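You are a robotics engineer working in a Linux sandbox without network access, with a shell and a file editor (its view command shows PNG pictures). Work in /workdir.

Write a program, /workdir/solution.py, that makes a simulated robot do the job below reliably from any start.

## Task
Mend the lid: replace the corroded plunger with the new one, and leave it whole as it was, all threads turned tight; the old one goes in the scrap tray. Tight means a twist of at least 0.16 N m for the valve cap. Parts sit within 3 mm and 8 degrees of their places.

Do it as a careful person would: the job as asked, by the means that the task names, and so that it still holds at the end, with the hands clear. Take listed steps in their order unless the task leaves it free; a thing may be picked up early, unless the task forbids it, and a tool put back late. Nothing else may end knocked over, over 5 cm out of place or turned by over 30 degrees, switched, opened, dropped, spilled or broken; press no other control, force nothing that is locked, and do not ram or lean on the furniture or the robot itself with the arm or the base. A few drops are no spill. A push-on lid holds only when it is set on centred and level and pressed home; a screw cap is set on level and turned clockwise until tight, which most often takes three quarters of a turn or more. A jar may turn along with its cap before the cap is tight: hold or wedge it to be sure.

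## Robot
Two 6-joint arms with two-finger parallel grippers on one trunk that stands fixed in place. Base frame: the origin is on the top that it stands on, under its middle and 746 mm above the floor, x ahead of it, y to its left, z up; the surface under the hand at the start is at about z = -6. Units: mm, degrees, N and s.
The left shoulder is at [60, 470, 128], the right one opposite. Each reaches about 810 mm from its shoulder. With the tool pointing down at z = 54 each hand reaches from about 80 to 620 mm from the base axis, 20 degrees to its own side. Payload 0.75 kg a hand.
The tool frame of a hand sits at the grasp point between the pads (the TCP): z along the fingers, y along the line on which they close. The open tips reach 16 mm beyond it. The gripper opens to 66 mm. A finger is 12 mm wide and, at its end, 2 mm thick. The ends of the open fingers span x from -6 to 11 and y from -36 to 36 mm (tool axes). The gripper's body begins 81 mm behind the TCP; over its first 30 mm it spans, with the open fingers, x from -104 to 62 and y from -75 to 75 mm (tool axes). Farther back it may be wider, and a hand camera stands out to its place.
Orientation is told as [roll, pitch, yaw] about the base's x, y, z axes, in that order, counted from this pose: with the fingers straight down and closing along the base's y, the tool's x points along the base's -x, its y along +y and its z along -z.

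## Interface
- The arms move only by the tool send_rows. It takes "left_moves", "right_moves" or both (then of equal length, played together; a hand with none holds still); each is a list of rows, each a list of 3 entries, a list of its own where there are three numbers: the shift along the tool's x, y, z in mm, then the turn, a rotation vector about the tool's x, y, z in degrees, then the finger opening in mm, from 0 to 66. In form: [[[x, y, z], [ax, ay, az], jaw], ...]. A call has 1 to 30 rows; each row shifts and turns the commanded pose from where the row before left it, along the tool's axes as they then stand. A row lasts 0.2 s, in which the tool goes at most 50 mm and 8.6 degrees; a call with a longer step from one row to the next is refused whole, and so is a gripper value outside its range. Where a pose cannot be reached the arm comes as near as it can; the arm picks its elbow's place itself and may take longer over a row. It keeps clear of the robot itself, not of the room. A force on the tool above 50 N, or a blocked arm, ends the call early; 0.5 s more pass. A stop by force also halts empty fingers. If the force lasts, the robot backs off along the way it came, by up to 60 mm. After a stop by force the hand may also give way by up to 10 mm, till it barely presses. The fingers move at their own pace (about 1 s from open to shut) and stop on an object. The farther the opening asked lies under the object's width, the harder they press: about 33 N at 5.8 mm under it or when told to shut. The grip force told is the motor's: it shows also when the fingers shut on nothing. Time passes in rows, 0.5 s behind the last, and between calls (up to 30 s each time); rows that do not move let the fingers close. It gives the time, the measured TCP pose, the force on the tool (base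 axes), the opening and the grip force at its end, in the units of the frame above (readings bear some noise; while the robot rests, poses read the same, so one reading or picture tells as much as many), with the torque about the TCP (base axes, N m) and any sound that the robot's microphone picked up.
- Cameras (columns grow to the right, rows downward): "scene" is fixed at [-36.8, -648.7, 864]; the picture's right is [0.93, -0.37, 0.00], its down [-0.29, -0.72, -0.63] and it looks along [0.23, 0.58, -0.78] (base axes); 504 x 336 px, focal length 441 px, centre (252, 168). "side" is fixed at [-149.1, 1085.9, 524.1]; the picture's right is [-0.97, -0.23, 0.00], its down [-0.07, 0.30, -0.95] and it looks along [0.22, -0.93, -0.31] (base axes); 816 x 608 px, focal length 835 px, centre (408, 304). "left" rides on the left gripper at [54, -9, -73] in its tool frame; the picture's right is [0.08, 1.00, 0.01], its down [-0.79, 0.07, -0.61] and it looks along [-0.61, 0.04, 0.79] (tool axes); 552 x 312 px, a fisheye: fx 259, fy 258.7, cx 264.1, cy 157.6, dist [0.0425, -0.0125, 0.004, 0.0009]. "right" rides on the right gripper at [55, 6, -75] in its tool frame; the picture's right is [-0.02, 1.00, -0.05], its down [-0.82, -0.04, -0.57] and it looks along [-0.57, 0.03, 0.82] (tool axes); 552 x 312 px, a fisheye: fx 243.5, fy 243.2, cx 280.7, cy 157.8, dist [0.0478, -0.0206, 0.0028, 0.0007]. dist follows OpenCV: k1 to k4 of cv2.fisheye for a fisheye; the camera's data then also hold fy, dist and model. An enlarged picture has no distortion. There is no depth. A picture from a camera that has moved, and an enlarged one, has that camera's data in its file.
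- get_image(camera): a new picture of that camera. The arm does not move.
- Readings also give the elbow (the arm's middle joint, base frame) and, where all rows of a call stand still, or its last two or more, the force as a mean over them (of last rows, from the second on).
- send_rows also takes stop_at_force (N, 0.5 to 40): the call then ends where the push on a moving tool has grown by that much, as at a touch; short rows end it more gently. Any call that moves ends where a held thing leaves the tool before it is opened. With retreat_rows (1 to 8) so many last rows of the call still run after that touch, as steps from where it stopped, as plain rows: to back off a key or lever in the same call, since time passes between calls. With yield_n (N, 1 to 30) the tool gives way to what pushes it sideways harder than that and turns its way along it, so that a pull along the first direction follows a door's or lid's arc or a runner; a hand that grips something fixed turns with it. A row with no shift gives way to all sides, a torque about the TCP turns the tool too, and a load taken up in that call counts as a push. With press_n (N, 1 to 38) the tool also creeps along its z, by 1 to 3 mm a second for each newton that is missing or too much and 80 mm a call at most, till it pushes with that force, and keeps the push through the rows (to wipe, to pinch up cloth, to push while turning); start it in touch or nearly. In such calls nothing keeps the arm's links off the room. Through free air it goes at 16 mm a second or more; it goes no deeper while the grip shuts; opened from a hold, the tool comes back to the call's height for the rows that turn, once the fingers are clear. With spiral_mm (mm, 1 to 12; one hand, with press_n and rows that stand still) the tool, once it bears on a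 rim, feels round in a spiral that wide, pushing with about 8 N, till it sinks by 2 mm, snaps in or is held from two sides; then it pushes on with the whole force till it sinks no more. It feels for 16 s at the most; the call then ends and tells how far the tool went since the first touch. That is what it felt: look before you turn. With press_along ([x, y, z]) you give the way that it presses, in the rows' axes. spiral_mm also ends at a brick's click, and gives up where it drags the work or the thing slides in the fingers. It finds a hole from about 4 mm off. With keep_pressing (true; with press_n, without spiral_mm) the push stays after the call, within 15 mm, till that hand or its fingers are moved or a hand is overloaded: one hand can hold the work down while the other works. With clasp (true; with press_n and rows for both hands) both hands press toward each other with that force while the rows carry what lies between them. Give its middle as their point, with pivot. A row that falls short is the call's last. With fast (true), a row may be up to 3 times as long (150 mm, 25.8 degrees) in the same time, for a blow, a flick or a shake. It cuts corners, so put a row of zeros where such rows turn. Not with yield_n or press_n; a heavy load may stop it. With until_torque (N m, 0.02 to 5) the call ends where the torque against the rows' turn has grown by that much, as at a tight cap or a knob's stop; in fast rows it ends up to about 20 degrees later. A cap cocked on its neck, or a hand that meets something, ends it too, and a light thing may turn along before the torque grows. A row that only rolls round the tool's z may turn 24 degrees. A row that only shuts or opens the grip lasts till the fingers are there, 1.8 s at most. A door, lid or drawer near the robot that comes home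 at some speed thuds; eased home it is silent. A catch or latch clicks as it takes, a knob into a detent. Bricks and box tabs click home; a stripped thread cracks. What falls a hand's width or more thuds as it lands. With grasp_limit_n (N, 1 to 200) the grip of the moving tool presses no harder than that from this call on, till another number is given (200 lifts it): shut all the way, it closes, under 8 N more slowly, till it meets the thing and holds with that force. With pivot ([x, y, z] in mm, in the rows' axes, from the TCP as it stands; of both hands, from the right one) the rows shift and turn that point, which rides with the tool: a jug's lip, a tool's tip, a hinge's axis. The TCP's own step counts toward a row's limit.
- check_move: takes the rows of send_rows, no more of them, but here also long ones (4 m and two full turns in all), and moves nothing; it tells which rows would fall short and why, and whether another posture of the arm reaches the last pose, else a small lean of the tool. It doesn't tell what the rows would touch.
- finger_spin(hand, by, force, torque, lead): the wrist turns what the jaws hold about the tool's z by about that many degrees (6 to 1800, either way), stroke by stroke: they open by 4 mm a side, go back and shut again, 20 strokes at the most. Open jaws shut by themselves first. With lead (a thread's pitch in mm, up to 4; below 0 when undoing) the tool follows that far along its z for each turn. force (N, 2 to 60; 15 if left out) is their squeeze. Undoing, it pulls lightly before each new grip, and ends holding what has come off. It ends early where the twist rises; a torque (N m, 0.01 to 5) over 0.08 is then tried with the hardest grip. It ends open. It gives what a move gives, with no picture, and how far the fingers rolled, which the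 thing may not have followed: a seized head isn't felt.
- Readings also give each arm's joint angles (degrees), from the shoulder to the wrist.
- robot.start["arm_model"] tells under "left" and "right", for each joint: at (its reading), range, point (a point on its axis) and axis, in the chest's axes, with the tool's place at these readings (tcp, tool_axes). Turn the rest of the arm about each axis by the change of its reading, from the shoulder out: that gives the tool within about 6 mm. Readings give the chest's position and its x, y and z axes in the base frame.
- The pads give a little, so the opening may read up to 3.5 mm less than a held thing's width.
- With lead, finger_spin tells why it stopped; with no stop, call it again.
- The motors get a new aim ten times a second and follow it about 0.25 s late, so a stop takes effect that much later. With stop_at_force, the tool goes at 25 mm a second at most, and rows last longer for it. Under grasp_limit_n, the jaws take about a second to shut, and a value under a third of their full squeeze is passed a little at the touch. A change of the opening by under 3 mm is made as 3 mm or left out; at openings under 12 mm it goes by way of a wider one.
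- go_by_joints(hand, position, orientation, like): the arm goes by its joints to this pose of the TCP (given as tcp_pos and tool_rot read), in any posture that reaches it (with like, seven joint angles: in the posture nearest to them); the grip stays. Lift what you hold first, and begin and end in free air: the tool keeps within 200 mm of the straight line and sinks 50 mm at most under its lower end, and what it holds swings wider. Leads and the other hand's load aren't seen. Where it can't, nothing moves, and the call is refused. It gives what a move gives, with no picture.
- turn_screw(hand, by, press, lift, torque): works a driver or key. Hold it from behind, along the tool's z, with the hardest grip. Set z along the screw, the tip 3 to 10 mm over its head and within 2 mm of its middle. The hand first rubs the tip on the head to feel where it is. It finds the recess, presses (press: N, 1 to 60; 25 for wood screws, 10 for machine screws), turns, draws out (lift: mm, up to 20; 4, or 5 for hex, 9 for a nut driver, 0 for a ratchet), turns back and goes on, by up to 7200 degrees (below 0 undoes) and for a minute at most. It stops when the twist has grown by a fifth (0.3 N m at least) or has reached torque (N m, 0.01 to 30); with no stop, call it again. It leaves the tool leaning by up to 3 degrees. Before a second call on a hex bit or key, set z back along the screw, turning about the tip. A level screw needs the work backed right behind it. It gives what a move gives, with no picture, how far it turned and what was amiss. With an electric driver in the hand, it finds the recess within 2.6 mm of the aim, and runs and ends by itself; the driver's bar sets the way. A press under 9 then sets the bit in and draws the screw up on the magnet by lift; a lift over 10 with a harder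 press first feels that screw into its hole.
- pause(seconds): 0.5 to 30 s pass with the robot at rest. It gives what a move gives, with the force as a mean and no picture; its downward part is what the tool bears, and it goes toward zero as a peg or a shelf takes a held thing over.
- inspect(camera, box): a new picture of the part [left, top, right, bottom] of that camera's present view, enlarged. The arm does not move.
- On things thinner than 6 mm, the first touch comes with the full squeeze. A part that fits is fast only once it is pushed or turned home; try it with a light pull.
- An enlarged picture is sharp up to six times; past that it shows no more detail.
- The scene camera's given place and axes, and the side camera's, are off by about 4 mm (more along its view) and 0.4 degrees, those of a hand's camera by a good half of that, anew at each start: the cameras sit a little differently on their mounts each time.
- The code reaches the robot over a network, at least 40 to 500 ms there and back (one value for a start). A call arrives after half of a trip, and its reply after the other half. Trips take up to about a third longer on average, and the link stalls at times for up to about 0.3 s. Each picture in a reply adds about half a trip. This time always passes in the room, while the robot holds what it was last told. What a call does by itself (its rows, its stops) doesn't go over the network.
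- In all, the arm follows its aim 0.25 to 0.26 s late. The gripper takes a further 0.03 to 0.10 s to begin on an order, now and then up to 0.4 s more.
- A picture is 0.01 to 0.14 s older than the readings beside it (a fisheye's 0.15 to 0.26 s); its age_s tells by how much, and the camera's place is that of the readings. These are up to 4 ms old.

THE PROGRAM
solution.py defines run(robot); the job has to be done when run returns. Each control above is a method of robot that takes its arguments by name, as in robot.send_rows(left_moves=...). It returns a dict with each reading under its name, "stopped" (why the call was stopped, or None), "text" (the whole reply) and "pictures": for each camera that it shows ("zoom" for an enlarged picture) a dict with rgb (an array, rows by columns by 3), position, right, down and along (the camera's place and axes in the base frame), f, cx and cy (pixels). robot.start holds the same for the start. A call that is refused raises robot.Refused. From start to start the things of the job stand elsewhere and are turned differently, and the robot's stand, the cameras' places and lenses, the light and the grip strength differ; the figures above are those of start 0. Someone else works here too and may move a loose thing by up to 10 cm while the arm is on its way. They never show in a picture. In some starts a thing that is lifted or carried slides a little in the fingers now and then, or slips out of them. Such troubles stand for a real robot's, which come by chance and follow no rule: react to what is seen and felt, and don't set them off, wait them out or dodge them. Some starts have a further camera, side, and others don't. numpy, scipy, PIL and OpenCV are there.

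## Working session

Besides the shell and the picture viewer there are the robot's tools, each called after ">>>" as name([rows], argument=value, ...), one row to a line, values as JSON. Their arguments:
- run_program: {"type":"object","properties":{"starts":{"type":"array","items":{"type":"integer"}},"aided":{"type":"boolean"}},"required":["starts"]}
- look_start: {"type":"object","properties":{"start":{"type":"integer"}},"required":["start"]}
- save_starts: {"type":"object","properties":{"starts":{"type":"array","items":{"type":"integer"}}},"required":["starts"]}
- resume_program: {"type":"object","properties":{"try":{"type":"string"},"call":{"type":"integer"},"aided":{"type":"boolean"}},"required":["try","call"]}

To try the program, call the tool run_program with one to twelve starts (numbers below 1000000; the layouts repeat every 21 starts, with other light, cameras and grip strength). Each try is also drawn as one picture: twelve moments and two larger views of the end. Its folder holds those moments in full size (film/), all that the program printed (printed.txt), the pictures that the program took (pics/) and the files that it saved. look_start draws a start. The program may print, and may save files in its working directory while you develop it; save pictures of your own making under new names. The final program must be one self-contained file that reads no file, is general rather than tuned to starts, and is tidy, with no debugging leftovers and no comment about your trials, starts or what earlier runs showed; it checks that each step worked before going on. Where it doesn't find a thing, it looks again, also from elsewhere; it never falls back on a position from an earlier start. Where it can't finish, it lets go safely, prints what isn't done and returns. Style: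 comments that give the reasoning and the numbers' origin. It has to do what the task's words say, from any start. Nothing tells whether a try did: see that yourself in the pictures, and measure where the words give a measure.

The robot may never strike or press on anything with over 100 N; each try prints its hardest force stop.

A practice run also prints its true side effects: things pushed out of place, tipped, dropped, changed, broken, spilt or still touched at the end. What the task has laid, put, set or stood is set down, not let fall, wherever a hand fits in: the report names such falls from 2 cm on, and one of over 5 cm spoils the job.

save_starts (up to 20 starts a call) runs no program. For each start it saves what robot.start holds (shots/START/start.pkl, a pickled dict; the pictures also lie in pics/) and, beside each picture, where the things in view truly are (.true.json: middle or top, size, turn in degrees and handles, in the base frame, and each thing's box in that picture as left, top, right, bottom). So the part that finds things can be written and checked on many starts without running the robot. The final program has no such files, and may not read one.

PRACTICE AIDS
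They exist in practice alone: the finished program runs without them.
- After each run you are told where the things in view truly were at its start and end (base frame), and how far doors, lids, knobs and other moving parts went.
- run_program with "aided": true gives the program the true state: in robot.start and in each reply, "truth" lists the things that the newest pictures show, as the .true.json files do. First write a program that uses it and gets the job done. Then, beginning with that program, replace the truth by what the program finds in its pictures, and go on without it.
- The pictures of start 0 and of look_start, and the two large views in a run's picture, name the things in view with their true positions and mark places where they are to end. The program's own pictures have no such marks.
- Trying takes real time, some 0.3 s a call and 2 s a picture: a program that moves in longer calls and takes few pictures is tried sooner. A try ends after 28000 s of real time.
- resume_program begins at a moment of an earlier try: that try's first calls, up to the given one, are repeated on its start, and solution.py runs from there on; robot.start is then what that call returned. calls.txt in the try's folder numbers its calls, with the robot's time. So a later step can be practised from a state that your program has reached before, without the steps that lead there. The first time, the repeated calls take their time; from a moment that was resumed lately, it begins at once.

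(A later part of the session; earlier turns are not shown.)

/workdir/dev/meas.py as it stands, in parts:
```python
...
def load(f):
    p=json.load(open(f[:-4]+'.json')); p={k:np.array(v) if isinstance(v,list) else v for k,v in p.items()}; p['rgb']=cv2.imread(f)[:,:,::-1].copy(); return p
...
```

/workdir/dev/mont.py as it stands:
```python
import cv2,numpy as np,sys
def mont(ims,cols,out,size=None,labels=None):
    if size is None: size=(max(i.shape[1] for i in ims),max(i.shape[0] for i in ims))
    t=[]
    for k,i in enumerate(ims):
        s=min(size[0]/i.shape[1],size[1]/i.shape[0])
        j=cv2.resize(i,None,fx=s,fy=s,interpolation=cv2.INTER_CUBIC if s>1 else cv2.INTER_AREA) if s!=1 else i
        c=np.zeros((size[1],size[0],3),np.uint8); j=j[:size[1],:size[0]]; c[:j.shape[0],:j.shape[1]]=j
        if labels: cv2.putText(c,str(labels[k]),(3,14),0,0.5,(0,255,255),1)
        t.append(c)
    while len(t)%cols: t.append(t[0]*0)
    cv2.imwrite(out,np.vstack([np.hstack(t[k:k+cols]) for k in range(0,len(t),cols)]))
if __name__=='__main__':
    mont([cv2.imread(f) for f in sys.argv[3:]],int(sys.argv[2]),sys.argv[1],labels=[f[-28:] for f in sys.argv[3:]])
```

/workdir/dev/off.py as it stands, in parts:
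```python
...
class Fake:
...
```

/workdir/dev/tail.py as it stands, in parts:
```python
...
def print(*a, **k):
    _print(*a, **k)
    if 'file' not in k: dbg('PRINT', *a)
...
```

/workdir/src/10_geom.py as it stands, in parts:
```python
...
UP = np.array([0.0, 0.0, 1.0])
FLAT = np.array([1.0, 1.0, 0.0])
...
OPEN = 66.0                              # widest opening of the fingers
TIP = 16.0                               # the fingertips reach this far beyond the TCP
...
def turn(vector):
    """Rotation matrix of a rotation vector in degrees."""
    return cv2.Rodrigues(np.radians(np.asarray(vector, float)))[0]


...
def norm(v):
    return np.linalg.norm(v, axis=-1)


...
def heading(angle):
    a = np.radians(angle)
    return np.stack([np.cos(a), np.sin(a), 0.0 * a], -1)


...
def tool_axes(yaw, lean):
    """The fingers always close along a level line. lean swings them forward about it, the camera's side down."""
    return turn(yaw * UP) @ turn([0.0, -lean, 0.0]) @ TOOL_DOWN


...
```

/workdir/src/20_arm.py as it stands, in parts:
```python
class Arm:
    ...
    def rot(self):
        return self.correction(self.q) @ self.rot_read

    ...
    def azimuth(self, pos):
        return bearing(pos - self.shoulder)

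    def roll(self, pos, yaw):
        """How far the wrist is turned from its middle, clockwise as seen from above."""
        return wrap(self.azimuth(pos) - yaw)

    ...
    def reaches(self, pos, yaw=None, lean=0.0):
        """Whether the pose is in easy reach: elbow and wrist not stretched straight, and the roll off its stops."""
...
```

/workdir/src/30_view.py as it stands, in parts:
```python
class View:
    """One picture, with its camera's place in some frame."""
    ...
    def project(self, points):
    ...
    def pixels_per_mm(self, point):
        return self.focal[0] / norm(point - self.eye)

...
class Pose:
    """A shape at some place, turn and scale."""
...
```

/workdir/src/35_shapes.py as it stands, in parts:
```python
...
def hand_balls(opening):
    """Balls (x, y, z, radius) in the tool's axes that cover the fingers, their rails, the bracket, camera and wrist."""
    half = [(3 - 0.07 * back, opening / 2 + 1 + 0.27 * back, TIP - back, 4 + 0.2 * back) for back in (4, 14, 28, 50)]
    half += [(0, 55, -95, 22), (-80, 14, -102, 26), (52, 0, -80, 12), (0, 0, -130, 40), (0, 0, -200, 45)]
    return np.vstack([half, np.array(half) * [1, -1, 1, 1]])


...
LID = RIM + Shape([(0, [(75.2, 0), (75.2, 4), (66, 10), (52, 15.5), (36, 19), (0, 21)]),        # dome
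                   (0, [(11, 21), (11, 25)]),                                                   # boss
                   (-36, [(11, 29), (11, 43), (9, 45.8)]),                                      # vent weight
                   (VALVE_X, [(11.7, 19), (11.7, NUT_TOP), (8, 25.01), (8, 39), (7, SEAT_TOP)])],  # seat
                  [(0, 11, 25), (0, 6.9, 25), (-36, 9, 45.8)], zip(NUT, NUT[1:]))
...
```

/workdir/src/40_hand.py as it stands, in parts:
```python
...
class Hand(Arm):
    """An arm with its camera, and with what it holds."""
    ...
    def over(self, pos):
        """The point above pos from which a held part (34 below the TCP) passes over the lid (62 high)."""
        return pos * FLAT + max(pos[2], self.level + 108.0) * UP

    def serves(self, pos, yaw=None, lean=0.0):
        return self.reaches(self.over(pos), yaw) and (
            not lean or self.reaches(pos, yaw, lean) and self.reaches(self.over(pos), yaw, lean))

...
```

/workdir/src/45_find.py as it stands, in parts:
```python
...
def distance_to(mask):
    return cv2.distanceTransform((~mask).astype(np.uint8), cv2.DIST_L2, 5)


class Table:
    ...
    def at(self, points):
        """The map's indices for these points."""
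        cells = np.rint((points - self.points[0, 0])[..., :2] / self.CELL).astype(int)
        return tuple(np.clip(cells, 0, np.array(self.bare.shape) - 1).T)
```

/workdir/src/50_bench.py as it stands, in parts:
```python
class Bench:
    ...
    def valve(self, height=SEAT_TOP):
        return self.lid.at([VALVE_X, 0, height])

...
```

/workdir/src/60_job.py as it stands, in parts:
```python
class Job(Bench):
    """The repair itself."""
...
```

```bash
cd /workdir && ls dev runs | head -80; cat src/10_geom.py; python - <<'E'
import json,glob,os
for s in range(21):
    fs=glob.glob(f'shots/{s}/**/*scene*.true.json',recursive=True)
    if not fs: print(s,'none'); continue
    T={}
    for f in glob.glob(f'shots/{s}/**/*.true.json',recursive=True):
        d=json.load(open(f)); d=d if isinstance(d,list) else d.get('things',d)
        for t in d: T[t['name']]=t
    if s==0:
        for t in T.values(): print(t)
    L=T.get('aluminium cooker lid')
    print(s, L and (L['centre'],L['yaw'],L['size']), {k[:9]:[round(x) for x in v['centre'][:2]] for k,v in T.items() if k not in('aluminium cooker lid','valve cap','corroded plunger') and 'centre' in v})
E
```

```text
dev:
a.png
an1.py
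an2.py
b.png
base.py
build.sh
calls.py
e1.py
e10.py
e11.py
e12.py
e13.py
e14.py
e15.py
e2.py
e3.py
e4.py
e5.py
e6.py
e7.py
e8.py
e9.py
ed.py
fit0.py
g1.py
g2.py
g3.py
j2.py
j3.py
joints.py
lst.py
meas.py
mont.py
off.py
show.py
spy.py
tail.py
w1.py

runs:
002_start0
002_start12
004_start0
005_start0
006_start8
006_start9
007_start0
008_start0
009_start0
010_start0
011_start0
012_start0
013_start0
014_start0
015_start0
016_start0
017_start0
018_start0
019_start1
019_start10
019_start12
019_start17
019_start2
019_start3
019_start4
019_start5
019_start6
019_start7
019_start8
019_start9
020_start2
021_start2
022_start2
023_start2
024_start2
025_start2
025_start3
025_start5
026_start2
"""Mend the cooker lid: cap off, corroded plunger into the scrap tray, new plunger in, cap on and tight.

The fixed cameras only tell roughly where things are. Each grip and each fit is aimed with the hand's own
camera, by fitting the outline of the part to the edges in its picture. Units: mm, degrees, N and N m.
"""
from contextlib import suppress
from functools import cached_property

import cv2
import numpy as np
from scipy.optimize import least_squares
from scipy.spatial.transform import Rotation

UP = np.array([0.0, 0.0, 1.0])
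FLAT = np.array([1.0, 1.0, 0.0])
TOOL_DOWN = np.diag([-1.0, 1.0, -1.0])   # the tool's axes at roll = pitch = yaw = 0
OPEN = 66.0                              # widest opening of the fingers
TIP = 16.0                               # the fingertips reach this far beyond the TCP
MIDDLE = np.array([165.0, 0.0, -6.0])    # the table between the arms: its middle at the height that is given,
HALF = (235.0, 440.0)                    # and its half size as far as the hands reach


class Trouble(Exception):
    """A step did not work."""


class LidMoved(Trouble):
    """The lid has to be found again."""


def turn(vector):
    """Rotation matrix of a rotation vector in degrees."""
    return cv2.Rodrigues(np.radians(np.asarray(vector, float)))[0]


def turn_of(matrix):
    """Rotation vector in degrees of a rotation matrix."""
    return Rotation.from_matrix(matrix).as_rotvec(degrees=True)


def norm(v):
    return np.linalg.norm(v, axis=-1)


def unit(v):
    return v / (norm(v)[..., None] + 1e-12)


def wrap(angle):
    return (angle + 180.0) % 360.0 - 180.0


def bearing(v):
    return float(np.degrees(np.arctan2(v[1], v[0])))


def heading(angle):
    a = np.radians(angle)
    return np.stack([np.cos(a), np.sin(a), 0.0 * a], -1)


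def best(pairs):
    """The pair (score, thing) with the highest score."""
    return max(pairs, key=lambda pair: pair[0], default=(0.0, None))


def tool_axes(yaw, lean):
    """The fingers always close along a level line. lean swings them forward about it, the camera's side down."""
    return turn(yaw * UP) @ turn([0.0, -lean, 0.0]) @ TOOL_DOWN


def lean_for(axis):
    """The lean at which this direction, given in the tool's axes, points up."""
    return bearing([-axis[2], -axis[0]])


def lattice(*spans):
    """The points of a box about zero, given as (half size, step) for x, y and z."""
    ticks = [np.arange(-round(half / step), round(half / step) + 1) * float(step) for half, step in spans]
    return np.stack(np.meshgrid(*ticks, indexing="ij"), -1).squeeze()


def grid(*spans):
    return lattice(*spans).reshape(-1, 3)


{'name': 'aluminium cooker lid', 'centre': [164.0, -56.0, 12.0], 'size': [141.0, 141.0, 38.0], 'yaw': -86.0, 'tilt': 0, 'foot_top_z': [-6.0, 31.0], 'box': [118, -134, 283, 9]}
{'name': 'vent weight', 'centre': [162.0, -23.0, 27.0], 'size': [21.0, 21.0, 20.0], 'yaw': -86.0, 'tilt': 0, 'foot_top_z': [17.0, 37.0], 'box': [224, -95, 252, -69]}
{'name': 'new plunger', 'centre': [41.0, 125.0, 6.0], 'size': [13.0, 13.0, 25.0], 'yaw': -52.0, 'tilt': 0, 'foot_top_z': [-6.0, 19.0]}
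{'name': 'valve cap', 'centre': [167.0, -90.0, 33.0], 'size': [26.0, 26.0, 31.0], 'yaw': -86.0, 'tilt': 0, 'foot_top_z': [17.0, 48.0], 'box': [134, -94, 186, -50]}
{'name': 'scrap', 'top': [50.0, -191.0, -2.0], 'size': [106.0, 90.0], 'yaw': -105.0}
{'name': 'lid leaflet', 'centre': [440.0, 33.0, 118.0], 'size': [393.0, 180.0, 248.0], 'yaw': -95.0, 'tilt': 0, 'foot_top_z': [-6.0, 242.0], 'box': [65, 95, 470, 355]}
{'name': 'lidless cooker pot', 'centre': [359.0, -479.0, 77.0], 'size': [207.0, 187.0, 167.0], 'yaw': -134.0, 'tilt': 0, 'foot_top_z': [-6.0, 161.0], 'box': [-41, 65, 17, 211]}
{'name': 'scrap tray', 'centre': [50.0, -191.0, 5.0], 'size': [112.0, 97.0, 22.0], 'yaw': -105.0, 'tilt': 0, 'foot_top_z': [-6.0, 16.0], 'box': [31, -132, 137, -67]}
0 ([164.0, -56.0, 12.0], -86.0, [141.0, 141.0, 38.0]) {'vent weig': [162, -23], 'new plung': [41, 125], 'lid leafl': [440, 33], 'lidless c': [359, -479], 'scrap tra': [50, -191]}
1 ([200.0, 57.0, 10.0], -121.0, [140.0, 140.0, 37.0]) {'vent weig': [217, 86], 'new plung': [126, -93], 'lid leafl': [415, 24], 'scrap tra': [58, -186], 'lidless c': [346, -471]}
2 ([190.0, 63.0, 14.0], -97.0, [154.0, 154.0, 41.0]) {'vent weig': [195, 99], 'new plung': [223, 215], 'lid leafl': [438, 39], 'scrap tra': [67, -163], 'lidless c': [376, -412]}
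3 ([145.0, -26.0, 12.0], -73.0, [139.0, 139.0, 37.0]) {'vent weig': [135, 6], 'new plung': [91, 174], 'lid leafl': [426, 29], 'lidless c': [475, -450], 'scrap tra': [167, -206]}
4 ([165.0, -47.0, 16.0], -127.0, [144.0, 144.0, 38.0]) {'vent weig': [186, -20], 'new plung': [145, 274], 'lid leafl': [440, -62], 'lidless c': [405, -527], 'scrap tra': [97, -249]}
5 ([185.0, -20.0, 20.0], -52.0, [162.0, 162.0, 43.0]) {'vent weig': [162, 11], 'new plung': [37, 203], 'lid leafl': [447, -33], 'scrap tra': [137, -199], 'lidless c': [454, -377]}
6 ([172.0, 63.0, 20.0], -80.0, [153.0, 153.0, 41.0]) {'vent weig': [166, 100], 'new plung': [34, 163], 'lid leafl': [420, 64], 'lidless c': [489, -282], 'scrap tra': [156, -190]}
7 ([164.0, 31.0, 21.0], -114.0, [158.0, 158.0, 42.0]) {'vent weig': [179, 65], 'new plung': [228, 222], 'lid leafl': [416, 195], 'scrap tra': [205, -185], 'lidless c': [475, -374]}
8 ([257.0, -102.0, 15.0], -96.0, [154.0, 154.0, 41.0]) {'vent weig': [261, -66], 'new plung': [8, -142], 'scrap tra': [185, -261], 'lidless c': [513, -392]}
9 ([132.0, 182.0, 18.0], -69.0, [161.0, 161.0, 43.0]) {'vent weig': [118, 218], 'new plung': [14, 322], 'lidless c': [494, -342], 'lid leafl': [387, 245]}
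10 ([199.0, -66.0, 19.0], -132.0, [144.0, 144.0, 38.0]) {'vent weig': [222, -40], 'new plung': [256, 59], 'lid leafl': [455, -88], 'scrap tra': [133, -298], 'lidless c': [520, -485]}
11 ([213.0, 19.0, 13.0], -136.0, [151.0, 151.0, 40.0]) {'vent weig': [239, 44], 'new plung': [115, 149], 'scrap tra': [148, -198], 'lid leafl': [502, 103], 'lidless c': [486, -434]}
12 ([125.0, -152.0, 16.0], -85.0, [147.0, 147.0, 39.0]) {'vent weig': [122, -117], 'new plung': [108, 214], 'lidless c': [506, -524], 'scrap tra': [179, -324], 'lid leafl': [483, -40]}
13 ([179.0, 93.0, 11.0], -38.0, [151.0, 151.0, 40.0]) {'vent weig': [151, 115], 'new plung': [85, 287], 'lid leafl': [457, 42], 'scrap tra': [166, -203], 'lidless c': [469, -308]}
14 ([164.0, 88.0, 16.0], -169.0, [162.0, 162.0, 43.0]) {'vent weig': [202, 95], 'new plung': [86, 285], 'lidless c': [474, -339], 'lid leafl': [436, 54]}
15 ([214.0, -45.0, 18.0], -93.0, [160.0, 160.0, 43.0]) {'vent weig': [216, -6], 'new plung': [101, 172], 'lid leafl': [418, -84], 'lidless c': [396, -526], 'scrap tra': [106, -254]}
16 ([199.0, 105.0, 13.0], -121.0, [154.0, 154.0, 41.0]) {'vent weig': [218, 136], 'new plung': [266, 307], 'lid leafl': [433, 138], 'scrap tra': [67, -126], 'lidless c': [349, -325]}
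17 ([209.0, 17.0, 10.0], -38.0, [146.0, 146.0, 39.0]) {'vent weig': [181, 38], 'new plung': [30, 105], 'lid leafl': [435, 173], 'scrap tra': [169, -190], 'lidless c': [525, -375]}
18 ([145.0, 98.0, 12.0], -104.0, [145.0, 145.0, 39.0]) {'vent weig': [153, 132], 'new plung': [18, 136], 'lid leafl': [366, 78], 'scrap tra': [91, -180], 'lidless c': [427, -386]}
19 none
20 none
```

```bash
cd /workdir && cat src/50_bench.py; sed -n '/^class Table/,$p' src/45_find.py
```

```text
class Bench:
    """What is known of the things on the table, and how to learn more."""

    def __init__(self, robot):
        self.hands = [Hand(robot, "left"), Hand(robot, "right")]
        self.hand = None                 # the one at work; the other is parked
        self.cameras = [FixedCamera(robot, name) for name in ("scene", "side") if name in robot.start["pictures"]]
        self.table, self.lid, self.tray = Table(), None, None
        # A plunger's head, 14 above its foot and 13 high, rests on the seat, and the cap goes over that head.
        self.cap = Part("valve cap", CAP, BRASS, SEAT_TOP + 13, NUT_TOP + 0.5, VALVE)
        self.old = Part("corroded plunger", PLUNGER, VERDIGRIS, SEAT_TOP, SEAT_TOP - 14, VALVE)
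        self.new = Part("new plunger", PLUNGER, BRASS, SEAT_TOP, SEAT_TOP - 14, LOST)
        self.parts = [self.cap, self.old, self.new]

    def valve(self, height=SEAT_TOP):
        return self.lid.at([VALVE_X, 0, height])

    def on_valve(self, part):
        return Pose(part.shape, self.valve(part.home + part.rise), self.lid.rot, self.lid.scale)

    def lid_shape(self):
        """The lid with the outermost part that is on its valve."""
        for part in self.parts:
            if part.place == VALVE:
                return LID + part.top.moved(VALVE_X, part.home + part.rise)
        return LID + SEAT_MOUTH

    def hand_for(self, *points):
        """The hand that reaches the first point, and if it can be the others too; of two such, the nearer one."""
        return min(self.hands, key=lambda hand: ([not hand.serves(p) for p in points], norm(points[0] - hand.shoulder)))

    def use(self, hand):
        self.hand = hand
        for other in self.hands:
            if other is not hand:
                other.park()
        if not hand.trued:
            self.true_up(hand)
        return hand

    def lookouts(self):
        """Cameras to search with, one after the other: the fixed ones, then each hand's from several places."""
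        for hand in sorted(self.hands, key=lambda hand: -abs(hand.pos[1])):
            hand.park()
        yield from self.cameras
        for hand in self.hands:
            for side, yaw in ((290, 0), (140, 0), (0, 0), (0, 180), (140, 180), (290, 180)):
                hand.travel([190.0 if yaw else 140.0, -side * hand.sign, 210.0], yaw)
                yield hand
            hand.park()

    def lid_from(self, camera, view):
        """The lid, if this camera's whole view shows it and an enlarged picture bears that out."""
        for rim in rims(view, self.lid.scale if self.lid else 1.0):
            close = camera.look(rim.pos + 15 * UP, 110)
            rim = best(rim.nudged(farther * (rim.pos - close.eye)).search(close, grid((10, 1), (10, 1), (0, 1)), 2.0)
                       for farther in np.linspace(-0.06, 0.06, 7))[1]
            rim = rim.fit(close, [100, 100, 100, 2, 2, 0], (12, 9, 6, 4, 3))
            lid = turned_to_fit(close, rim.as_(self.lid_shape())).fit(close, [20, 20, 20, 2, 2, 5])
            dbg('lid_from', lid.as_(RIM).score(close), fittings(lid).score(close), lid.pos, lid.scale, pic=(close, lid))
            if lid.as_(RIM).score(close) * fittings(lid).score(close) > 0.2 and lid.rot[2, 2] > 0.98:
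                return lid
        return None

    def find_lid(self):
        for camera in self.lookouts():
            view = camera.look()
            self.table.see(view, MIDDLE[2])
            lid = self.lid_from(camera, view)
            if lid:   # size and distance look alike, but it has to lie on the table
                lid = lid.slid(view.eye, (MIDDLE[2] - view.eye[2]) / (lid.pos[2] - view.eye[2]))
                self.lid = Pose(LID, lid.pos, turn(bearing(lid.rot[:, 0]) * UP), (self.lid or lid).scale)
                return
        raise Trouble("no camera shows the lid")

    def view_lid(self, hand, back=90.0, height=230.0):
        """Look at the whole lid from this far back along the arm; it need not be just where it was thought to be."""
        for attempt in range(2):
            if attempt:
                self.find_lid()
                for other in self.hands:
                    other.park()
            yaw = hand.azimuth(self.lid.pos)
            pos = self.lid.pos * FLAT - back * heading(yaw) + height * UP
            pos[0] = np.clip(pos[0], 140.0, 250.0)   # between the trunk and the leaflet
            while norm(pos + 200 * UP - hand.shoulder) > 585:
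                pos -= 5.0 * heading(hand.azimuth(pos))
            hand.travel(pos, yaw)
            whole = hand.snap()
            lid = self.lid_from(hand, hand.view_of(whole))
            if lid:
                self.lid = lid
                return whole
        raise Trouble(f"the {hand.hand} hand's camera does not show the lid")

    def true_up(self, hand):
        """Measure the wrist's skew and the lid's size: from two places, the lid has to look level and unmoved."""
        shots = []
        for back, height in ((90.0, 230.0), (20.0, 115.0)):
            whole = self.view_lid(hand, back, height)
            shots.append((hand.q, hand.pos, hand.rot_read, whole,
                          self.lid.carried(-hand.pos @ hand.rot - hand.eye, hand.rot.T)))
        hand.find_eye()
        doubt = 0.004 if any(other.trued for other in self.hands) else 0.03   # in the size known so far

        def lids(guess):
            hand.skew = guess[:3]
            return [seen.slid(0.0, guess[3]).nudged(hand.eye).carried(pos, hand.correction(q) @ read)
                    for q, pos, read, _, seen in shots]

        def misfit(guess):   # each term over its scatter: 0.3 degrees of tilt, 0.5 mm, 3 degrees of roll
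            far, near = lids(guess)
            return np.r_[far.rot[:2, 2] / 0.005, near.rot[:2, 2] / 0.005, (far.pos - near.pos) / 0.5,
                         guess[2] / 3.0, (guess[3] - 1.0) / doubt]

        self.lid = lids(least_squares(misfit, np.r_[hand.skew, 1.0]).x)[1]
        hand.level, hand.trued = self.lid.pos[2], True
        self.table.see(hand.view_of(shots[0][3]), hand.level)
        dbg('trued', hand.hand, hand.skew, self.lid.scale * 150, self.lid.pos, truth=True)

    def watch_rim(self, tilt=0.3):
        """The lid's rim as the working hand's camera shows it from near the valve: (view, pose)."""
        view = self.hand.look(self.lid.at([VALVE_X / 2, 0, 20]), 100)
        rim = Pose(RIM, self.lid.pos * FLAT + self.hand.level * UP, turn(bearing(self.lid.rot[:, 0]) * UP), self.lid.scale)
        rim = rim.search(view, grid((36, 2), (36, 2), (0, 1)), 2.0)[1].fit(view, [3, 3, 3, tilt, tilt, 0], (8, 6, 4, 3, 2))
        dbg('rim', rim.score(view), rim.pos, np.degrees(rim.rot[:2, 2]), pic=(view, rim), quiet=True)
        if rim.score(view) < 0.4:
            raise LidMoved("the lid is not where it was")
        return view, rim

    def fit_lid(self, view, rim, part):
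        """Find how the lid is turned on this rim, and how high the part stands on it. Returns how well that fits."""
        lid, found = turned_to_fit(view, rim.as_(self.lid_shape())), []
        for part.rise in np.arange(-0.7, 8.0, 0.7) if part.place == VALVE else [0.0]:
            pose = lid.as_(self.lid_shape()).fit(view, [3, 3, 3, 0.3, 0.3, 3], (5, 3, 2, 2))
            found.append((fittings(pose).score(view) * pose.score(view), (pose, part.rise)))
        lid, part.rise = best(found)[1]
        score = fittings(lid).score(view)
        self.lid = lid if score > 0.3 else rim
        dbg('lid', rim.score(view), score, 'valve', lid.at([VALVE_X, 0, SEAT_TOP]), 'yaw %.1f' % bearing(lid.rot[:, 0]), 'rise %.1f' % part.rise, pic=(view, lid), truth=True)
        return score

    def watch_lid(self):
        if self.fit_lid(*self.watch_rim(), self.cap) < 0.3:
            raise LidMoved("the valve does not look as it should")

    def find_tray(self):
        for camera in self.lookouts():
            self.tray = tray_in(camera.look(), MIDDLE[2], self.lid.as_(self.lid_shape()))
            dbg('tray', self.tray)
            if self.tray is not None:
                return
        raise Trouble("no camera shows the scrap tray")

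    def may_be(self, part, pose):
        """Whether a sighting can be the part: on the table or in the tray, and not something else that is known."""
        point = pose.middle()
        others = [other.pose.middle() for other in self.parts if other is not part and other.place == TABLE]
        if any(norm((point - other) * FLAT) < 20 for other in others + part.vain):
            return False
        if norm((point - self.lid.pos) * FLAT) < 65 * self.lid.scale:
            return False
        return point[0] < 280 or self.table.to_bare[self.table.at(point)] < 15   # not a drawing on the leaflet

    def find(self, part):
        """Search the whole table. The part is a few pixels wide, so each view is gone through in enlarged tiles."""
        tiles, doubtful = MIDDLE + grid((130, 130), (300, 150), (0, 1)), []
        for camera in self.lookouts():
            whole = camera.look()
            self.table.see(whole, MIDDLE[2])
            cells = MIDDLE + grid((HALF[0] - 25, 20), (HALF[1] - 60, 20), (0, 1))
            cells, found = cells[whole.tones(cells)[1]], []
            for _ in range(8):
                if len(cells) > 10:
                    view = camera.look(max(tiles, key=lambda tile: (norm(cells - tile) < 150).sum()), 150)
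                    cells = cells[~np.all([view.tones(cells + way)[1] for way in 25 * heading(np.arange(0, 360, 90))], 0)]
                    found += [pair for pair in sight(view, part, self.lid.scale, MIDDLE, HALF) if self.may_be(part, pair[1])]
                    if best(found)[0] > 0.55:
                        break
            closer = []
            for score, pose in sorted(found, key=lambda pair: -pair[0])[:3]:
                if score > 0.25 and best(closer)[0] < 0.5:
                    view = camera.look(pose.middle(), 50)
                    closer += sight(view, part, self.lid.scale, pose.middle() * FLAT + MIDDLE * UP, (40, 40))
                    dbg('find', part.name, round(score, 2), pose.pos, [round(c[0], 2) for c in closer], pic=(view, best(closer)[1]))
            doubtful += [pair for pair in closer if self.may_be(part, pair[1])]
            if best(doubtful)[0] > 0.42:
                break
        score, part.pose = best(doubtful)
        if score < 0.3:
            part.vain = []
            raise Trouble(f"no camera shows the {part.name}")
        part.place = TABLE

    def spot(self, part, floor=0.0):
        """Measure the part's pose on the table with the working hand's camera, from close by."""
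        hand, point = self.hand, part.pose.middle()
        view = hand.look(point, 50)
        score, pose = best(sight(view, part, self.lid.scale, point * FLAT + (hand.level + floor) * UP, (50, 50)))
        dbg('spot', part.name, round(score, 2), pose and pose.middle(), pose and pose.rot[:, 2], 'level %.1f' % hand.level, pic=(view, pose), truth=True)
        if score < 0.27:
            part.place = LOST
            part.vain.append(point)
            raise Trouble(f"the {part.name} is not where it was")
        part.pose = pose

    def crowding(self, part, pos, yaw, lean):
        """How cramped a hand is that comes for the part in this pose: 0 where it has room."""
        balls = hand_balls(part.opening)
        points, radii = pos + balls[:, :3] @ tool_axes(yaw, lean).T, balls[:, 3]
        heights, cells, scale = points[:, 2] - radii - self.lid.pos[2], self.table.at(points), self.lid.scale
        low = np.maximum(self.table.to_thing[cells] - self.table.to_bare[cells] - radii, heights - 25)   # as the tray
        known = [(self.lid.pos, 75 * scale, 12), (self.lid.pos, 50 * scale, 62)]
        known += [(other.pose.middle(), other.height / 2 + 5, other.height + 3)
                  for other in self.parts if other is not part and other.place == TABLE]
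        for middle, radius, top in known:
            low = np.minimum(low, np.maximum(norm((points - middle) * FLAT) - radius - radii, heights - top))
        # The trunk, measured in pictures: a foot in three steps, then a pole that leans back.
        axis = np.outer(np.maximum(points[:, 2] - 125, 0), [-0.42, 0, 0])
        trunk = norm((points - axis) * FLAT) - np.interp(heights, [55, 60, 75, 80, 125, 135], [55, 42, 42, 33, 33, 20])
        tall = np.minimum(trunk, self.table.to_tall[cells]) - radii
        return 2.0 * max(0.0, 5.0 - low.min()) + 2.0 * max(0.0, 15.0 - tall.min()) + 8.0 * max(0.0, 3.0 - tall.min())


class Table:
    """A map of where the table is bare, and of the room that this leaves for a hand."""

    CELL = 3.0

    def __init__(self):
        self.points = MIDDLE * FLAT + lattice((HALF[0] + 60, self.CELL), (HALF[1] + 60, self.CELL), (0, 1))
        self.bare = np.zeros(self.points.shape[:2], bool)
        self.to_thing = self.to_bare = self.to_tall = np.zeros(self.bare.shape)

    def see(self, view, level, without=None):
        """Take in a picture: bare table has the table's colour and no edges. A close picture of a part
        overrules what was known, and that part (without) does not count as being in the way."""
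        points = self.points + level * UP
        rows, columns, seen = view.cells(view.project(points))
        seen &= unit(view.eye - points)[..., 2] > 0.35
        inner = seen & (abs(points - MIDDLE)[..., :2] < (150, 340)).all(-1)
        sample = seen & self.bare if (seen & self.bare).sum() > 200 else inner
        if not sample.any():
            return
        off = cv2.medianBlur(view.tone, 3)[rows, columns]
        off -= np.median(off[sample], 0)
        edge = cv2.dilate(np.hypot(*view.gradient[:2]), np.ones((2, 2)))[rows, columns]
        light = off.mean(-1)
        bare = (np.ptp(off, axis=-1) < 0.2) & (-0.7 < light) & (light < 0.45) & (edge < 0.03 + 2 * np.median(edge[sample]))
        if without is None:
            self.bare |= bare & seen
        else:
            view.hide(without.hull(), 0.04)
            bare |= ~view.tones(points)[1]
            self.bare = np.where(seen & (norm(points - without.pos) < 90), bare, self.bare | bare & seen)
        self.bare = cv2.medianBlur(self.bare.astype(np.uint8), 3) > 0
        self.to_thing, self.to_bare = distance_to(~self.bare) * self.CELL, distance_to(self.bare) * self.CELL
        # What is broad and lies round the work is taken to be tall: the leaflet, the pot, the arms' feet.
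        outer = (self.points[..., 0] > 320) | (abs(self.points[..., 1]) > 410)
        self.to_tall = distance_to(outer & (self.to_bare > 35)) * self.CELL - 35

    def at(self, points):
        """The map's indices for these points."""
        cells = np.rint((points - self.points[0, 0])[..., :2] / self.CELL).astype(int)
        return tuple(np.clip(cells, 0, np.array(self.bare.shape) - 1).T)
```

```bash
cd /workdir && cat dev/off.py | head -40; cat src/30_view.py | sed -n 1,200p
```

```text
import sys,pickle,glob,os; sys.path.insert(0,'/workdir/dev')
from mont import mont
for f in sorted(glob.glob('/workdir/src/*.py')): exec(compile(open(f).read(),f,'exec'))
from scipy.optimize import least_squares
np.set_printoptions(precision=2,suppress=True,linewidth=220)
def loadlog(d):
    L=[l[:3] for l in pickle.load(open(d+'/log.pkl','rb'))]
    for n,k,o in L:
        for p in (o.get('pictures') or {}).values():
            if p['rgb'].ndim<3: p['rgb']=cv2.imdecode(p['rgb'],1)
    return L
def draw(v,*poses,mask=False):
    im=v.rgb[:,:,::-1].copy()
    if mask: im[v.clear==0]=im[v.clear==0]//2+np.array([60,0,0],np.uint8)
    for p,c in zip(poses,[(0,255,0),(255,0,255),(0,255,255),(255,255,0)]*9):
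        if p is None: continue
        for u in v.project(p if isinstance(p,np.ndarray) else p.outline(v)[0]):
            if abs(u).max()<1e4: cv2.circle(im,tuple(np.round(u*4).astype(int).tolist()),3,c,-1,cv2.LINE_AA,2)
    return im
def rd(o,h): return np.array(o[h+'_tcp_pos']),Rotation.from_euler('xyz',o[h+'_tool_rot'],degrees=True).as_matrix()@TOOL_DOWN
class Fake:
    def __init__(s,st): s.start=st
def dataset(d):
    """views of a logged run: list of dict(cam,kind,view,truth,hand state)"""
    L=loadlog(d); f=Fake(L[0][2]); H={h:Hand(f,h) for h in('left','right')}; T={t['name']:t for t in L[0][2].get('truth') or []}; out=[]
    for h in H:
        for n,k,o in L[::-1]:
            if n=='inspect' and k['camera']==h:
                sn=H[h].snap; H[h].snap=lambda *a,o=o:o['pictures']['zoom']; H[h].find_eye(); H[h].snap=sn; break
    for i,(n,k,o) in enumerate(L[1:],1):
        T={**T,**{t['name']:t for t in o.get('truth') or []}}
        for h in H:
            if h+'_tcp_pos' in o: H[h].note(o)
        if n in('get_image','inspect'):
            c=k['camera']; p=o['pictures'][c if n=='get_image' else 'zoom']
            out.append(dict(i=i,cam=c,zoom=n=='inspect',pic=p,v=H[c].view_of(p) if c in H else View(p),T=T,w=H[c].width if c in H else 0,q=H[c].q if c in H else 0))
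    return H,out

RUNS=[1,2,3,4,5,6,7,8,9,10,12,17]
import time
class View:
    """One picture, with its camera's place in some frame."""

    def __init__(self, picture, eye=None, axes=None):
        self.rgb = picture["rgb"]
        self.eye = np.array(picture["position"] if eye is None else eye, float)
        self.axes = camera_axes(picture) if axes is None else axes
        self.focal = np.array([picture["f"], picture.get("fy", picture["f"])])
        self.centre = np.array([picture["cx"], picture["cy"]]) - 0.5   # pixels are counted by their middles
        self.bend = np.array(picture["dist"]) if picture.get("model") == "fisheye" else None
        self.size = np.array(self.rgb.shape[1::-1])
        self.clear = np.ones(self.rgb.shape[:2], np.uint8)             # 0 where the hand is in the way
        # On a log scale an edge is as strong in the shade as in the light; the 16 keeps grain down.
        self.tone = np.log(cv2.GaussianBlur(self.rgb.astype(np.float32), (0, 0), 0.9) + 16.0)

    def stretch(self, angle):
        return 1.0 + sum(k * angle ** (2 * i + 2) for i, k in enumerate(self.bend))

    def project(self, points):
        local = (points - self.eye) @ self.axes
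        if self.bend is None:
            flat = local[..., :2] / np.maximum(local[..., 2:], 1.0)
        else:
            angle = np.arctan2(norm(local[..., :2]), local[..., 2])
            flat = unit(local[..., :2]) * (angle * self.stretch(angle))[..., None]
        return self.centre + self.focal * flat

    def rays(self, pixels):
        flat = (pixels - self.centre) / self.focal
        if self.bend is not None:
            angle = norm(flat)
            for _ in range(8):
                angle = norm(flat) / self.stretch(angle)
            flat = unit(flat) * np.tan(np.minimum(angle, 1.5))[..., None]
        return unit(np.concatenate([flat, np.ones_like(flat[..., :1])], -1)) @ self.axes.T

    def on_level(self, pixels, height):
        rays = self.rays(pixels)
        return self.eye + rays * (height - self.eye[2]) / np.minimum(rays[..., 2:], -0.05)

    def pixels_per_mm(self, point):
        return self.focal[0] / norm(point - self.eye)

    def cells(self, pixels):
        """Rows and columns of these pixels, and whether each of them shows the room."""
        whole = np.rint(pixels).astype(np.int32)
        inside = np.clip(whole, 3, self.size - 4)
        rows, columns = inside[..., 1], inside[..., 0]
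        return rows, columns, (rows == whole[..., 1]) & (columns == whole[..., 0]) & (self.clear[rows, columns] > 0)

    def tones(self, points):
        """The tone that the picture has at these points, and whether it shows them."""
        rows, columns, seen = self.cells(self.project(points))
        return self.tone[rows, columns], seen

    def hide(self, points, margin=0.012):
        """Mark what lies behind the convex body of these points, and a margin in radians, as unseen."""
        hull = cv2.convexHull(np.rint(np.clip(self.project(points), -2e4, 2e4)).astype(np.int32))
        cv2.fillConvexPoly(self.clear, hull, 0)
        cv2.polylines(self.clear, [hull], True, 0, int(2 * margin * self.focal[0]) + 3)

    def normals(self, points, tangents):
        pixels = self.project(points)
        return pixels, unit(self.project(points + 0.1 * tangents) - pixels)[:, ::-1] * [1, -1]

    @cached_property
    def gradient(self):
        """The steepest colour channel's slope at each pixel, and the slope that mere grain gives."""
        dx, dy = (cv2.Sobel(self.tone, cv2.CV_32F, *order, scale=0.125) for order in ((1, 0), (0, 1)))
        steepest = (dx * dx + dy * dy).argmax(2)[..., None]
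        dx, dy = (np.take_along_axis(d, steepest, 2)[..., 0] for d in (dx, dy))
        return dx, dy, max(float(np.median(np.hypot(dx, dy)[self.clear > 0])), 0.004)

    @cached_property
    def distances(self):
        """For each of 12 directions, every pixel's distance from the nearest edge that runs that way."""
        dx, dy, grain = self.gradient
        gain = 100.0 / grain
        edges = cv2.Canny((dx * gain).astype(np.int16), (dy * gain).astype(np.int16), 250, 500, L2gradient=True) > 0
        angle = np.arctan2(dy, dx) * 12 / np.pi
        return np.array([cv2.distanceTransform((~edges | (abs((angle - k + 6) % 12 - 6) > 1.3)).astype(np.uint8),
                                               cv2.DIST_L2, 3) for k in range(12)])

    def match(self, points, tangents, shifts, slack):
        """For each shift of an outline, how much of it lies on edges of the picture: 0 to 1. slack is in pixels."""
        normals = self.normals(points + shifts.mean(0), tangents)[1]
        way = np.rint(np.arctan2(normals[:, 1], normals[:, 0]) * 12 / np.pi).astype(int) % 12
        rows, columns, seen = self.cells(self.project(points + shifts[:, None]))
        near = np.maximum(0.0, 1.0 - (self.distances[way, rows, columns] / slack) ** 2)
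        return (near * seen).sum(1) / np.maximum(seen.sum(1), 0.4 * len(points))

    def edges_near(self, points, tangents, reach):
        """The picture's edge across each outline point, within reach pixels: place, normal, and whether found."""
        pixels, normals = self.normals(points, tangents)
        steps = np.arange(-reach - 1.0, reach + 1.01, 0.25)
        across = (pixels[:, None] + steps[:, None] * normals[:, None]).astype(np.float32)
        tones = cv2.remap(self.tone, across[..., 0], across[..., 1], cv2.INTER_CUBIC, borderMode=cv2.BORDER_REPLICATE)
        slope = abs(tones[:, 6:] - tones[:, :-6]).max(2) / 1.5
        peak = slope[:, 1:-1] * (slope[:, 1:-1] >= np.maximum(slope[:, 2:], slope[:, :-2]))
        peak *= peak > 2.5 * self.gradient[2]
        chosen = (np.sqrt(peak) * np.exp(-(steps[4:-4] / reach) ** 2)).argmax(1)
        found = pixels + steps[4:-4][chosen, None] * normals
        return found, normals, (peak.max(1) > 0) & self.cells(found)[2]


def camera_axes(picture):
    return Rotation.from_matrix(np.array([picture[k] for k in ("right", "down", "along")]).T).as_matrix()


class Shape:
    """A part made of upright turned pieces (x, [(radius, height), ...]), with the circles that show as edges."""

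    def __init__(self, pieces, rings, lines=()):
        self.pieces = [(x, np.array(profile, float)) for x, profile in pieces]
        self.rings, self.lines = list(rings), list(lines)

    def __add__(self, other):
        return Shape(self.pieces + other.pieces, self.rings + other.rings, self.lines + other.lines)

    def moved(self, dx, dz):
        return Shape([(x + dx, profile + [0, dz]) for x, profile in self.pieces],
                     [(x + dx, r, z + dz) for x, r, z in self.rings])

    @cached_property
    def hull(self):
        around = heading(np.arange(0, 360, 20.0))
        return np.vstack([r * around + [x, 0, z] for x, profile in self.pieces for r, z in profile])

    def outline(self, eye):
        """Points and tangents of the edges that can be seen from eye, in the part's own frame."""
        points, tangents, lines = [], [], list(self.lines)
        for x, r, z in self.rings:
            angles = np.linspace(0, 360, int(14 * r ** 0.55), endpoint=False)
            points.append(r * heading(angles) + [x, 0, z])
            tangents.append(heading(angles + 90))
        for x, profile in self.pieces:
            towards = eye[:2] - [x, 0]
            for (r0, z0), (r1, z1) in zip(profile, profile[1:]):
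                if r0 == r1 and z1 - z0 > 6 and norm(towards) > r0:   # a wall shows where the view grazes it
                    for side in (-1, 1):
                        out = r0 * heading(bearing(towards) + side * np.degrees(np.arccos(r0 / norm(towards))))
                        lines.append((out + [x, 0, z0], out + [x, 0, z1]))
        for a, b in lines:
            count = int(norm(np.cross(b - a, unit(eye - a))) / 1.2)
            points.append(a + np.outer(np.arange(count) + 0.5, b - a) / max(count, 1))
            tangents.append(np.tile(unit(b - a), (count, 1)))
        points, tangents = np.vstack(points), np.vstack(tangents)
        seen = self.shows(points, eye)
        return points[seen], tangents[seen]

    def shows(self, points, eye):
        """Which of these points the part itself does not hide from eye."""
        sight = points[:, None] + unit(eye - points)[:, None] * np.geomspace(0.6, 70, 16)[:, None]
        seen = np.ones(len(points), bool)
        for x, profile in self.pieces:
            wall = np.interp(sight[..., 2], profile[:, 1], profile[:, 0], left=0, right=0)
            seen &= (norm(sight[..., :2] - [x, 0]) > wall - 0.05).all(1)
        return seen


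class Pose:
    """A shape at some place, turn and scale."""

    def __init__(self, shape, pos, rot, scale):
        self.shape, self.pos, self.rot, self.scale = shape, np.array(pos, float), rot, scale

    def at(self, local):
        return self.pos + self.scale * np.asarray(local, float) @ self.rot.T

    def outline(self, view):
        points, tangents = self.shape.outline((view.eye - self.pos) @ self.rot / self.scale)
        return self.at(points), tangents @ self.rot.T

    def nudged(self, shift, twist=(0, 0, 0), about=None):
        about, step = self.pos if about is None else about, turn(twist)
        return Pose(self.shape, about + step @ (self.pos - about) + shift, step @ self.rot, self.scale)

    def carried(self, pos, rot):
        """This pose, given in some frame, in the frame in which that one has the place pos and the axes rot."""
        return Pose(self.shape, pos + rot @ self.pos, rot @ self.rot, self.scale)

    def hull(self):
        return self.at(self.shape.hull)

    def middle(self):
        return self.at(UP * self.shape.hull[:, 2].max() / 2)

    def as_(self, shape):
        return Pose(shape, self.pos, self.rot, self.scale)

    def slid(self, eye, ratio):
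        """The pose that looks the same from eye but is larger and farther by this ratio."""
        return Pose(self.shape, eye + ratio * (self.pos - eye), self.rot, self.scale * ratio)

    def score(self, view, slack=2.0):
        return float(view.match(*self.outline(view), np.zeros((1, 3)), slack)[0])

    def search(self, view, shifts, step):
        """The best of these shifts, which lie step mm apart, as (score, pose)."""
        scores = view.match(*self.outline(view), shifts, max(1.5, 1.2 * step * view.pixels_per_mm(self.pos)))
```

```bash
cd /workdir && cp -r src dev/src_026 && cat > dev/h1.py <<'E'
exec(open('/workdir/dev/off.py').read())
import json,itertools
def dbg(*a,**k): pass
def truth(s):
    T={}
    for f in glob.glob(f'shots/{s}/**/*.true.json',recursive=True):
        d=json.load(open(f)); d=d if isinstance(d,list) else d.get('things',d)
        for t in d: T[t['name']]=t
    return T
def job_for(s):
    st=pickle.load(open(f'shots/{s}/start.pkl','rb')); j=Job(Fake(st)); T=truth(s); L=T['aluminium cooker lid']
    lev=L['foot_top_z'][0]
    j.lid=Pose(LID,[*L['centre'][:2],lev],turn(L['yaw']*UP),L['size'][0]/150.4)
    for h in j.hands: h.level=lev
    # table map from the truth
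    P=j.table.points; bare=np.ones(P.shape[:2],bool)
    for n,t in T.items():
        if 'centre' not in t: continue
        loc=(P-t['centre'])@turn(t['yaw']*UP)
        bare&=~((abs(loc[...,0])<t['size'][0]/2+5)&(abs(loc[...,1])<t['size'][1]/2+5)) if 'cooker lid' not in n else norm(loc*FLAT)>t['size'][0]/2+8
    bare&=norm(P)>60
    t=j.table; t.bare=bare; t.to_thing,t.to_bare=distance_to(~bare)*3,distance_to(bare)*3
    outer=(P[...,0]>320)|(abs(P[...,1])>410); t.to_tall=distance_to(outer&(t.to_bare>35))*3-35
    return j,T
def crowd(self,pos,yaw,lean):
    balls=hand_balls(0.0)
    points, radii = pos + balls[:, :3] @ tool_axes(yaw, lean).T, balls[:, 3]
    heights, cells, scale = points[:, 2] - radii - self.lid.pos[2], self.table.at(points), self.lid.scale
    low = np.maximum(self.table.to_thing[cells] - self.table.to_bare[cells] - radii, heights - 25)
    low[balls[:,2]>-50]=99
    low=np.minimum(low,np.maximum(norm((points-self.lid.at([-36,0,0]))*FLAT)-22-radii,heights-52))
    axis = np.outer(np.maximum(points[:, 2] - 125, 0), [-0.42, 0, 0])
    trunk = norm((points - axis) * FLAT) - np.interp(heights, [55, 60, 75, 80, 125, 135], [55, 42, 42, 33, 33, 20])
    tall = np.minimum(trunk, self.table.to_tall[cells]) - radii
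    return 2.0 * max(0.0, 5.0 - low.min()) + 2.0 * max(0.0, 15.0 - tall.min()) + 8.0 * max(0.0, 3.0 - tall.min())
def plan(j,leans,margin=15,R=54):
    lid=j.lid; cap=j.valve(58); rolls=np.arange(-150,151,10.); shut,op=hand_balls(0),hand_balls(OPEN); ways=[]
    for W,H in (j.hands,j.hands[::-1]):
        if not W.serves(cap): continue
        sw=cap+np.array([op[:,:3]@tool_axes(W.azimuth(cap)-r,0).T for r in rolls])
        for a,lean,yaw in itertools.product((80,100,120,135,225,240,260,280),leans,range(0,360,10)):
            ax=tool_axes(yaw,lean); pos=lid.at(R*heading(a)+15*UP)-TIP*ax[:,2]
            pts=pos+shut[:,:3]@ax.T
            g=(norm(sw[:,:,None]-pts)-op[:,3,None]-shut[:,3]).min((1,2))>margin
            e=np.flatnonzero(np.diff(np.r_[0,g,0])).reshape(-1,2)
            if not len(e): continue
            lo,hi=max(e,key=lambda x:x[1]-x[0]); arc=(rolls[lo],rolls[hi-1])
            c=crowd(j,pos,yaw,lean)
            ways.append((arc[1]-arc[0]-5*c,W,H,a,lean,yaw,arc,c,pos))
    for sc,W,H,a,lean,yaw,arc,c,pos in sorted(ways,key=lambda w:-w[0]):
        if sc>0 and H.reaches(pos,yaw,lean) and H.reaches(H.over(pos),yaw,lean): return f"{W.hand[0]} a{a} l{lean} r{H.roll(pos,yaw):.0f} [{arc[0]:.0f},{arc[1]:.0f}]={arc[1]-arc[0]:.0f} c{c:.0f} {'' if H.serves(pos,yaw,lean) else 'far'}"
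if __name__=='__main__':
  for s in range(19):
    j,T=job_for(s); L=T['aluminium cooker lid']
    print(s,L['centre'][:2],L['yaw'],'|',plan(j,(-38,-25)),'|',plan(j,(35,50)))
E
python dev/h1.py
```

```text
0 [164.0, -56.0] -86.0 | r a135 l-38 r-123 [-150,-30]=120 c0  | r a135 l50 r47 [-150,-90]=60 c0 
1 [200.0, 57.0] -121.0 | r a225 l-38 r-150 [30,150]=120 c0  | r a225 l50 r41 [-150,-110]=40 c0 
2 [190.0, 63.0] -97.0 | l a225 l-38 r-99 [-150,100]=250 c2 far | r a135 l50 r46 [-150,-40]=110 c0 
3 [145.0, -26.0] -73.0 | r a120 l-38 r-145 [-150,-100]=50 c0  | r a135 l50 r34 [-150,-100]=50 c0 
4 [165.0, -47.0] -127.0 | l a225 l-38 r-51 [-60,80]=140 c0  | r a135 l50 r58 [-150,-70]=80 c2 
5 [185.0, -20.0] -52.0 | l a135 l-38 r-74 [-150,150]=300 c21  | r a120 l50 r29 [30,150]=120 c0 
6 [172.0, 63.0] -80.0 | r a240 l-38 r128 [-30,150]=180 c0  | r a225 l50 r-41 [-10,150]=160 c10 
7 [164.0, 31.0] -114.0 | l a120 l-38 r111 [0,150]=150 c0  | r a225 l50 r33 [-150,-50]=100 c0 
8 [257.0, -102.0] -96.0 | r a240 l-38 r145 [-30,150]=180 c0  | r a240 l50 r-25 [-10,150]=160 c0 
9 [132.0, 182.0] -69.0 | l a260 l-38 r-121 [-140,10]=150 c0 far | l a260 l50 r60 [-130,-100]=30 c0 far
10 [199.0, -66.0] -132.0 | r a225 l-38 r-133 [-150,-40]=110 c0  | r a225 l50 r37 [-150,-50]=100 c0 
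11 [213.0, 19.0] -136.0 | l a135 l-38 r116 [20,150]=130 c0  | r a225 l50 r63 [-150,-40]=110 c0 
12 [125.0, -152.0] -85.0 | r a120 l-38 r-129 [-150,-20]=130 c0 far | r a135 l50 r40 [-150,-40]=110 c0 far
13 [179.0, 93.0] -38.0 | r a225 l-38 r128 [-60,150]=210 c0  | r a225 l50 r-52 [-30,150]=180 c0 
14 [164.0, 88.0] -169.0 | l a135 l-38 r143 [-20,150]=170 c0  | r a225 l50 r54 [-150,-10]=140 c0 
15 [214.0, -45.0] -93.0 | r a225 l-38 r143 [-20,150]=170 c0  | r a225 l50 r-27 [0,150]=150 c0 
16 [199.0, 105.0] -121.0 | r a240 l-38 r149 [10,150]=140 c0  | r a225 l50 r54 [-150,-50]=100 c0 
17 [209.0, 17.0] -38.0 | l a225 l-38 r-60 [-150,90]=240 c6  | r a135 l50 r-42 [50,150]=100 c5 
18 [145.0, 98.0] -104.0 | r a225 l-38 r149 [10,150]=140 c0  | r a240 l50 r-43 [70,150]=80 c0 
```

```bash
cd /workdir && cat > dev/h2.py <<'E'
exec(open('/workdir/dev/off.py').read())
ims=[]
for s in (0,1,2,3,4,5):
    st=pickle.load(open(f'shots/{s}/start.pkl','rb'))
    if 'side' not in st['pictures']: continue
    v=View(st['pictures']['side']); h=min((Hand(Fake(st),n) for n in('left','right')),key=lambda h:abs(h.pos[1]))
    b=hand_balls(66); P=h.pos+b[:,:3]@h.rot.T; c=v.project(h.pos+100*UP).astype(int)
    im=cv2.resize(v.rgb[c[1]-120:c[1]+110,c[0]-115:c[0]+115,::-1],None,fx=3,fy=3,interpolation=cv2.INTER_CUBIC)
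    for p,r in zip(P,b[:,3]):
        u=(v.project(p)-c+[115,120])*3; cv2.circle(im,tuple(u.astype(int).tolist()),int(r*3*v.pixels_per_mm(p)),(0,255,0),1)
    ims.append(im)
cv2.imwrite('dev/a.png',np.hstack(ims[:2]))
E
python dev/h2.py
```

```text
Traceback (most recent call last):
  File "/workdir/dev/h2.py", line 8, in <module>
    im=cv2.resize(v.rgb[c[1]-120:c[1]+110,c[0]-115:c[0]+115,::-1],None,fx=3,fy=3,interpolation=cv2.INTER_CUBIC)
cv2.error: OpenCV(4.12.0) /io/opencv/modules/imgproc/src/resize.cpp:4208: error: (-215:Assertion failed) !ssize.empty() in function 'resize'
```

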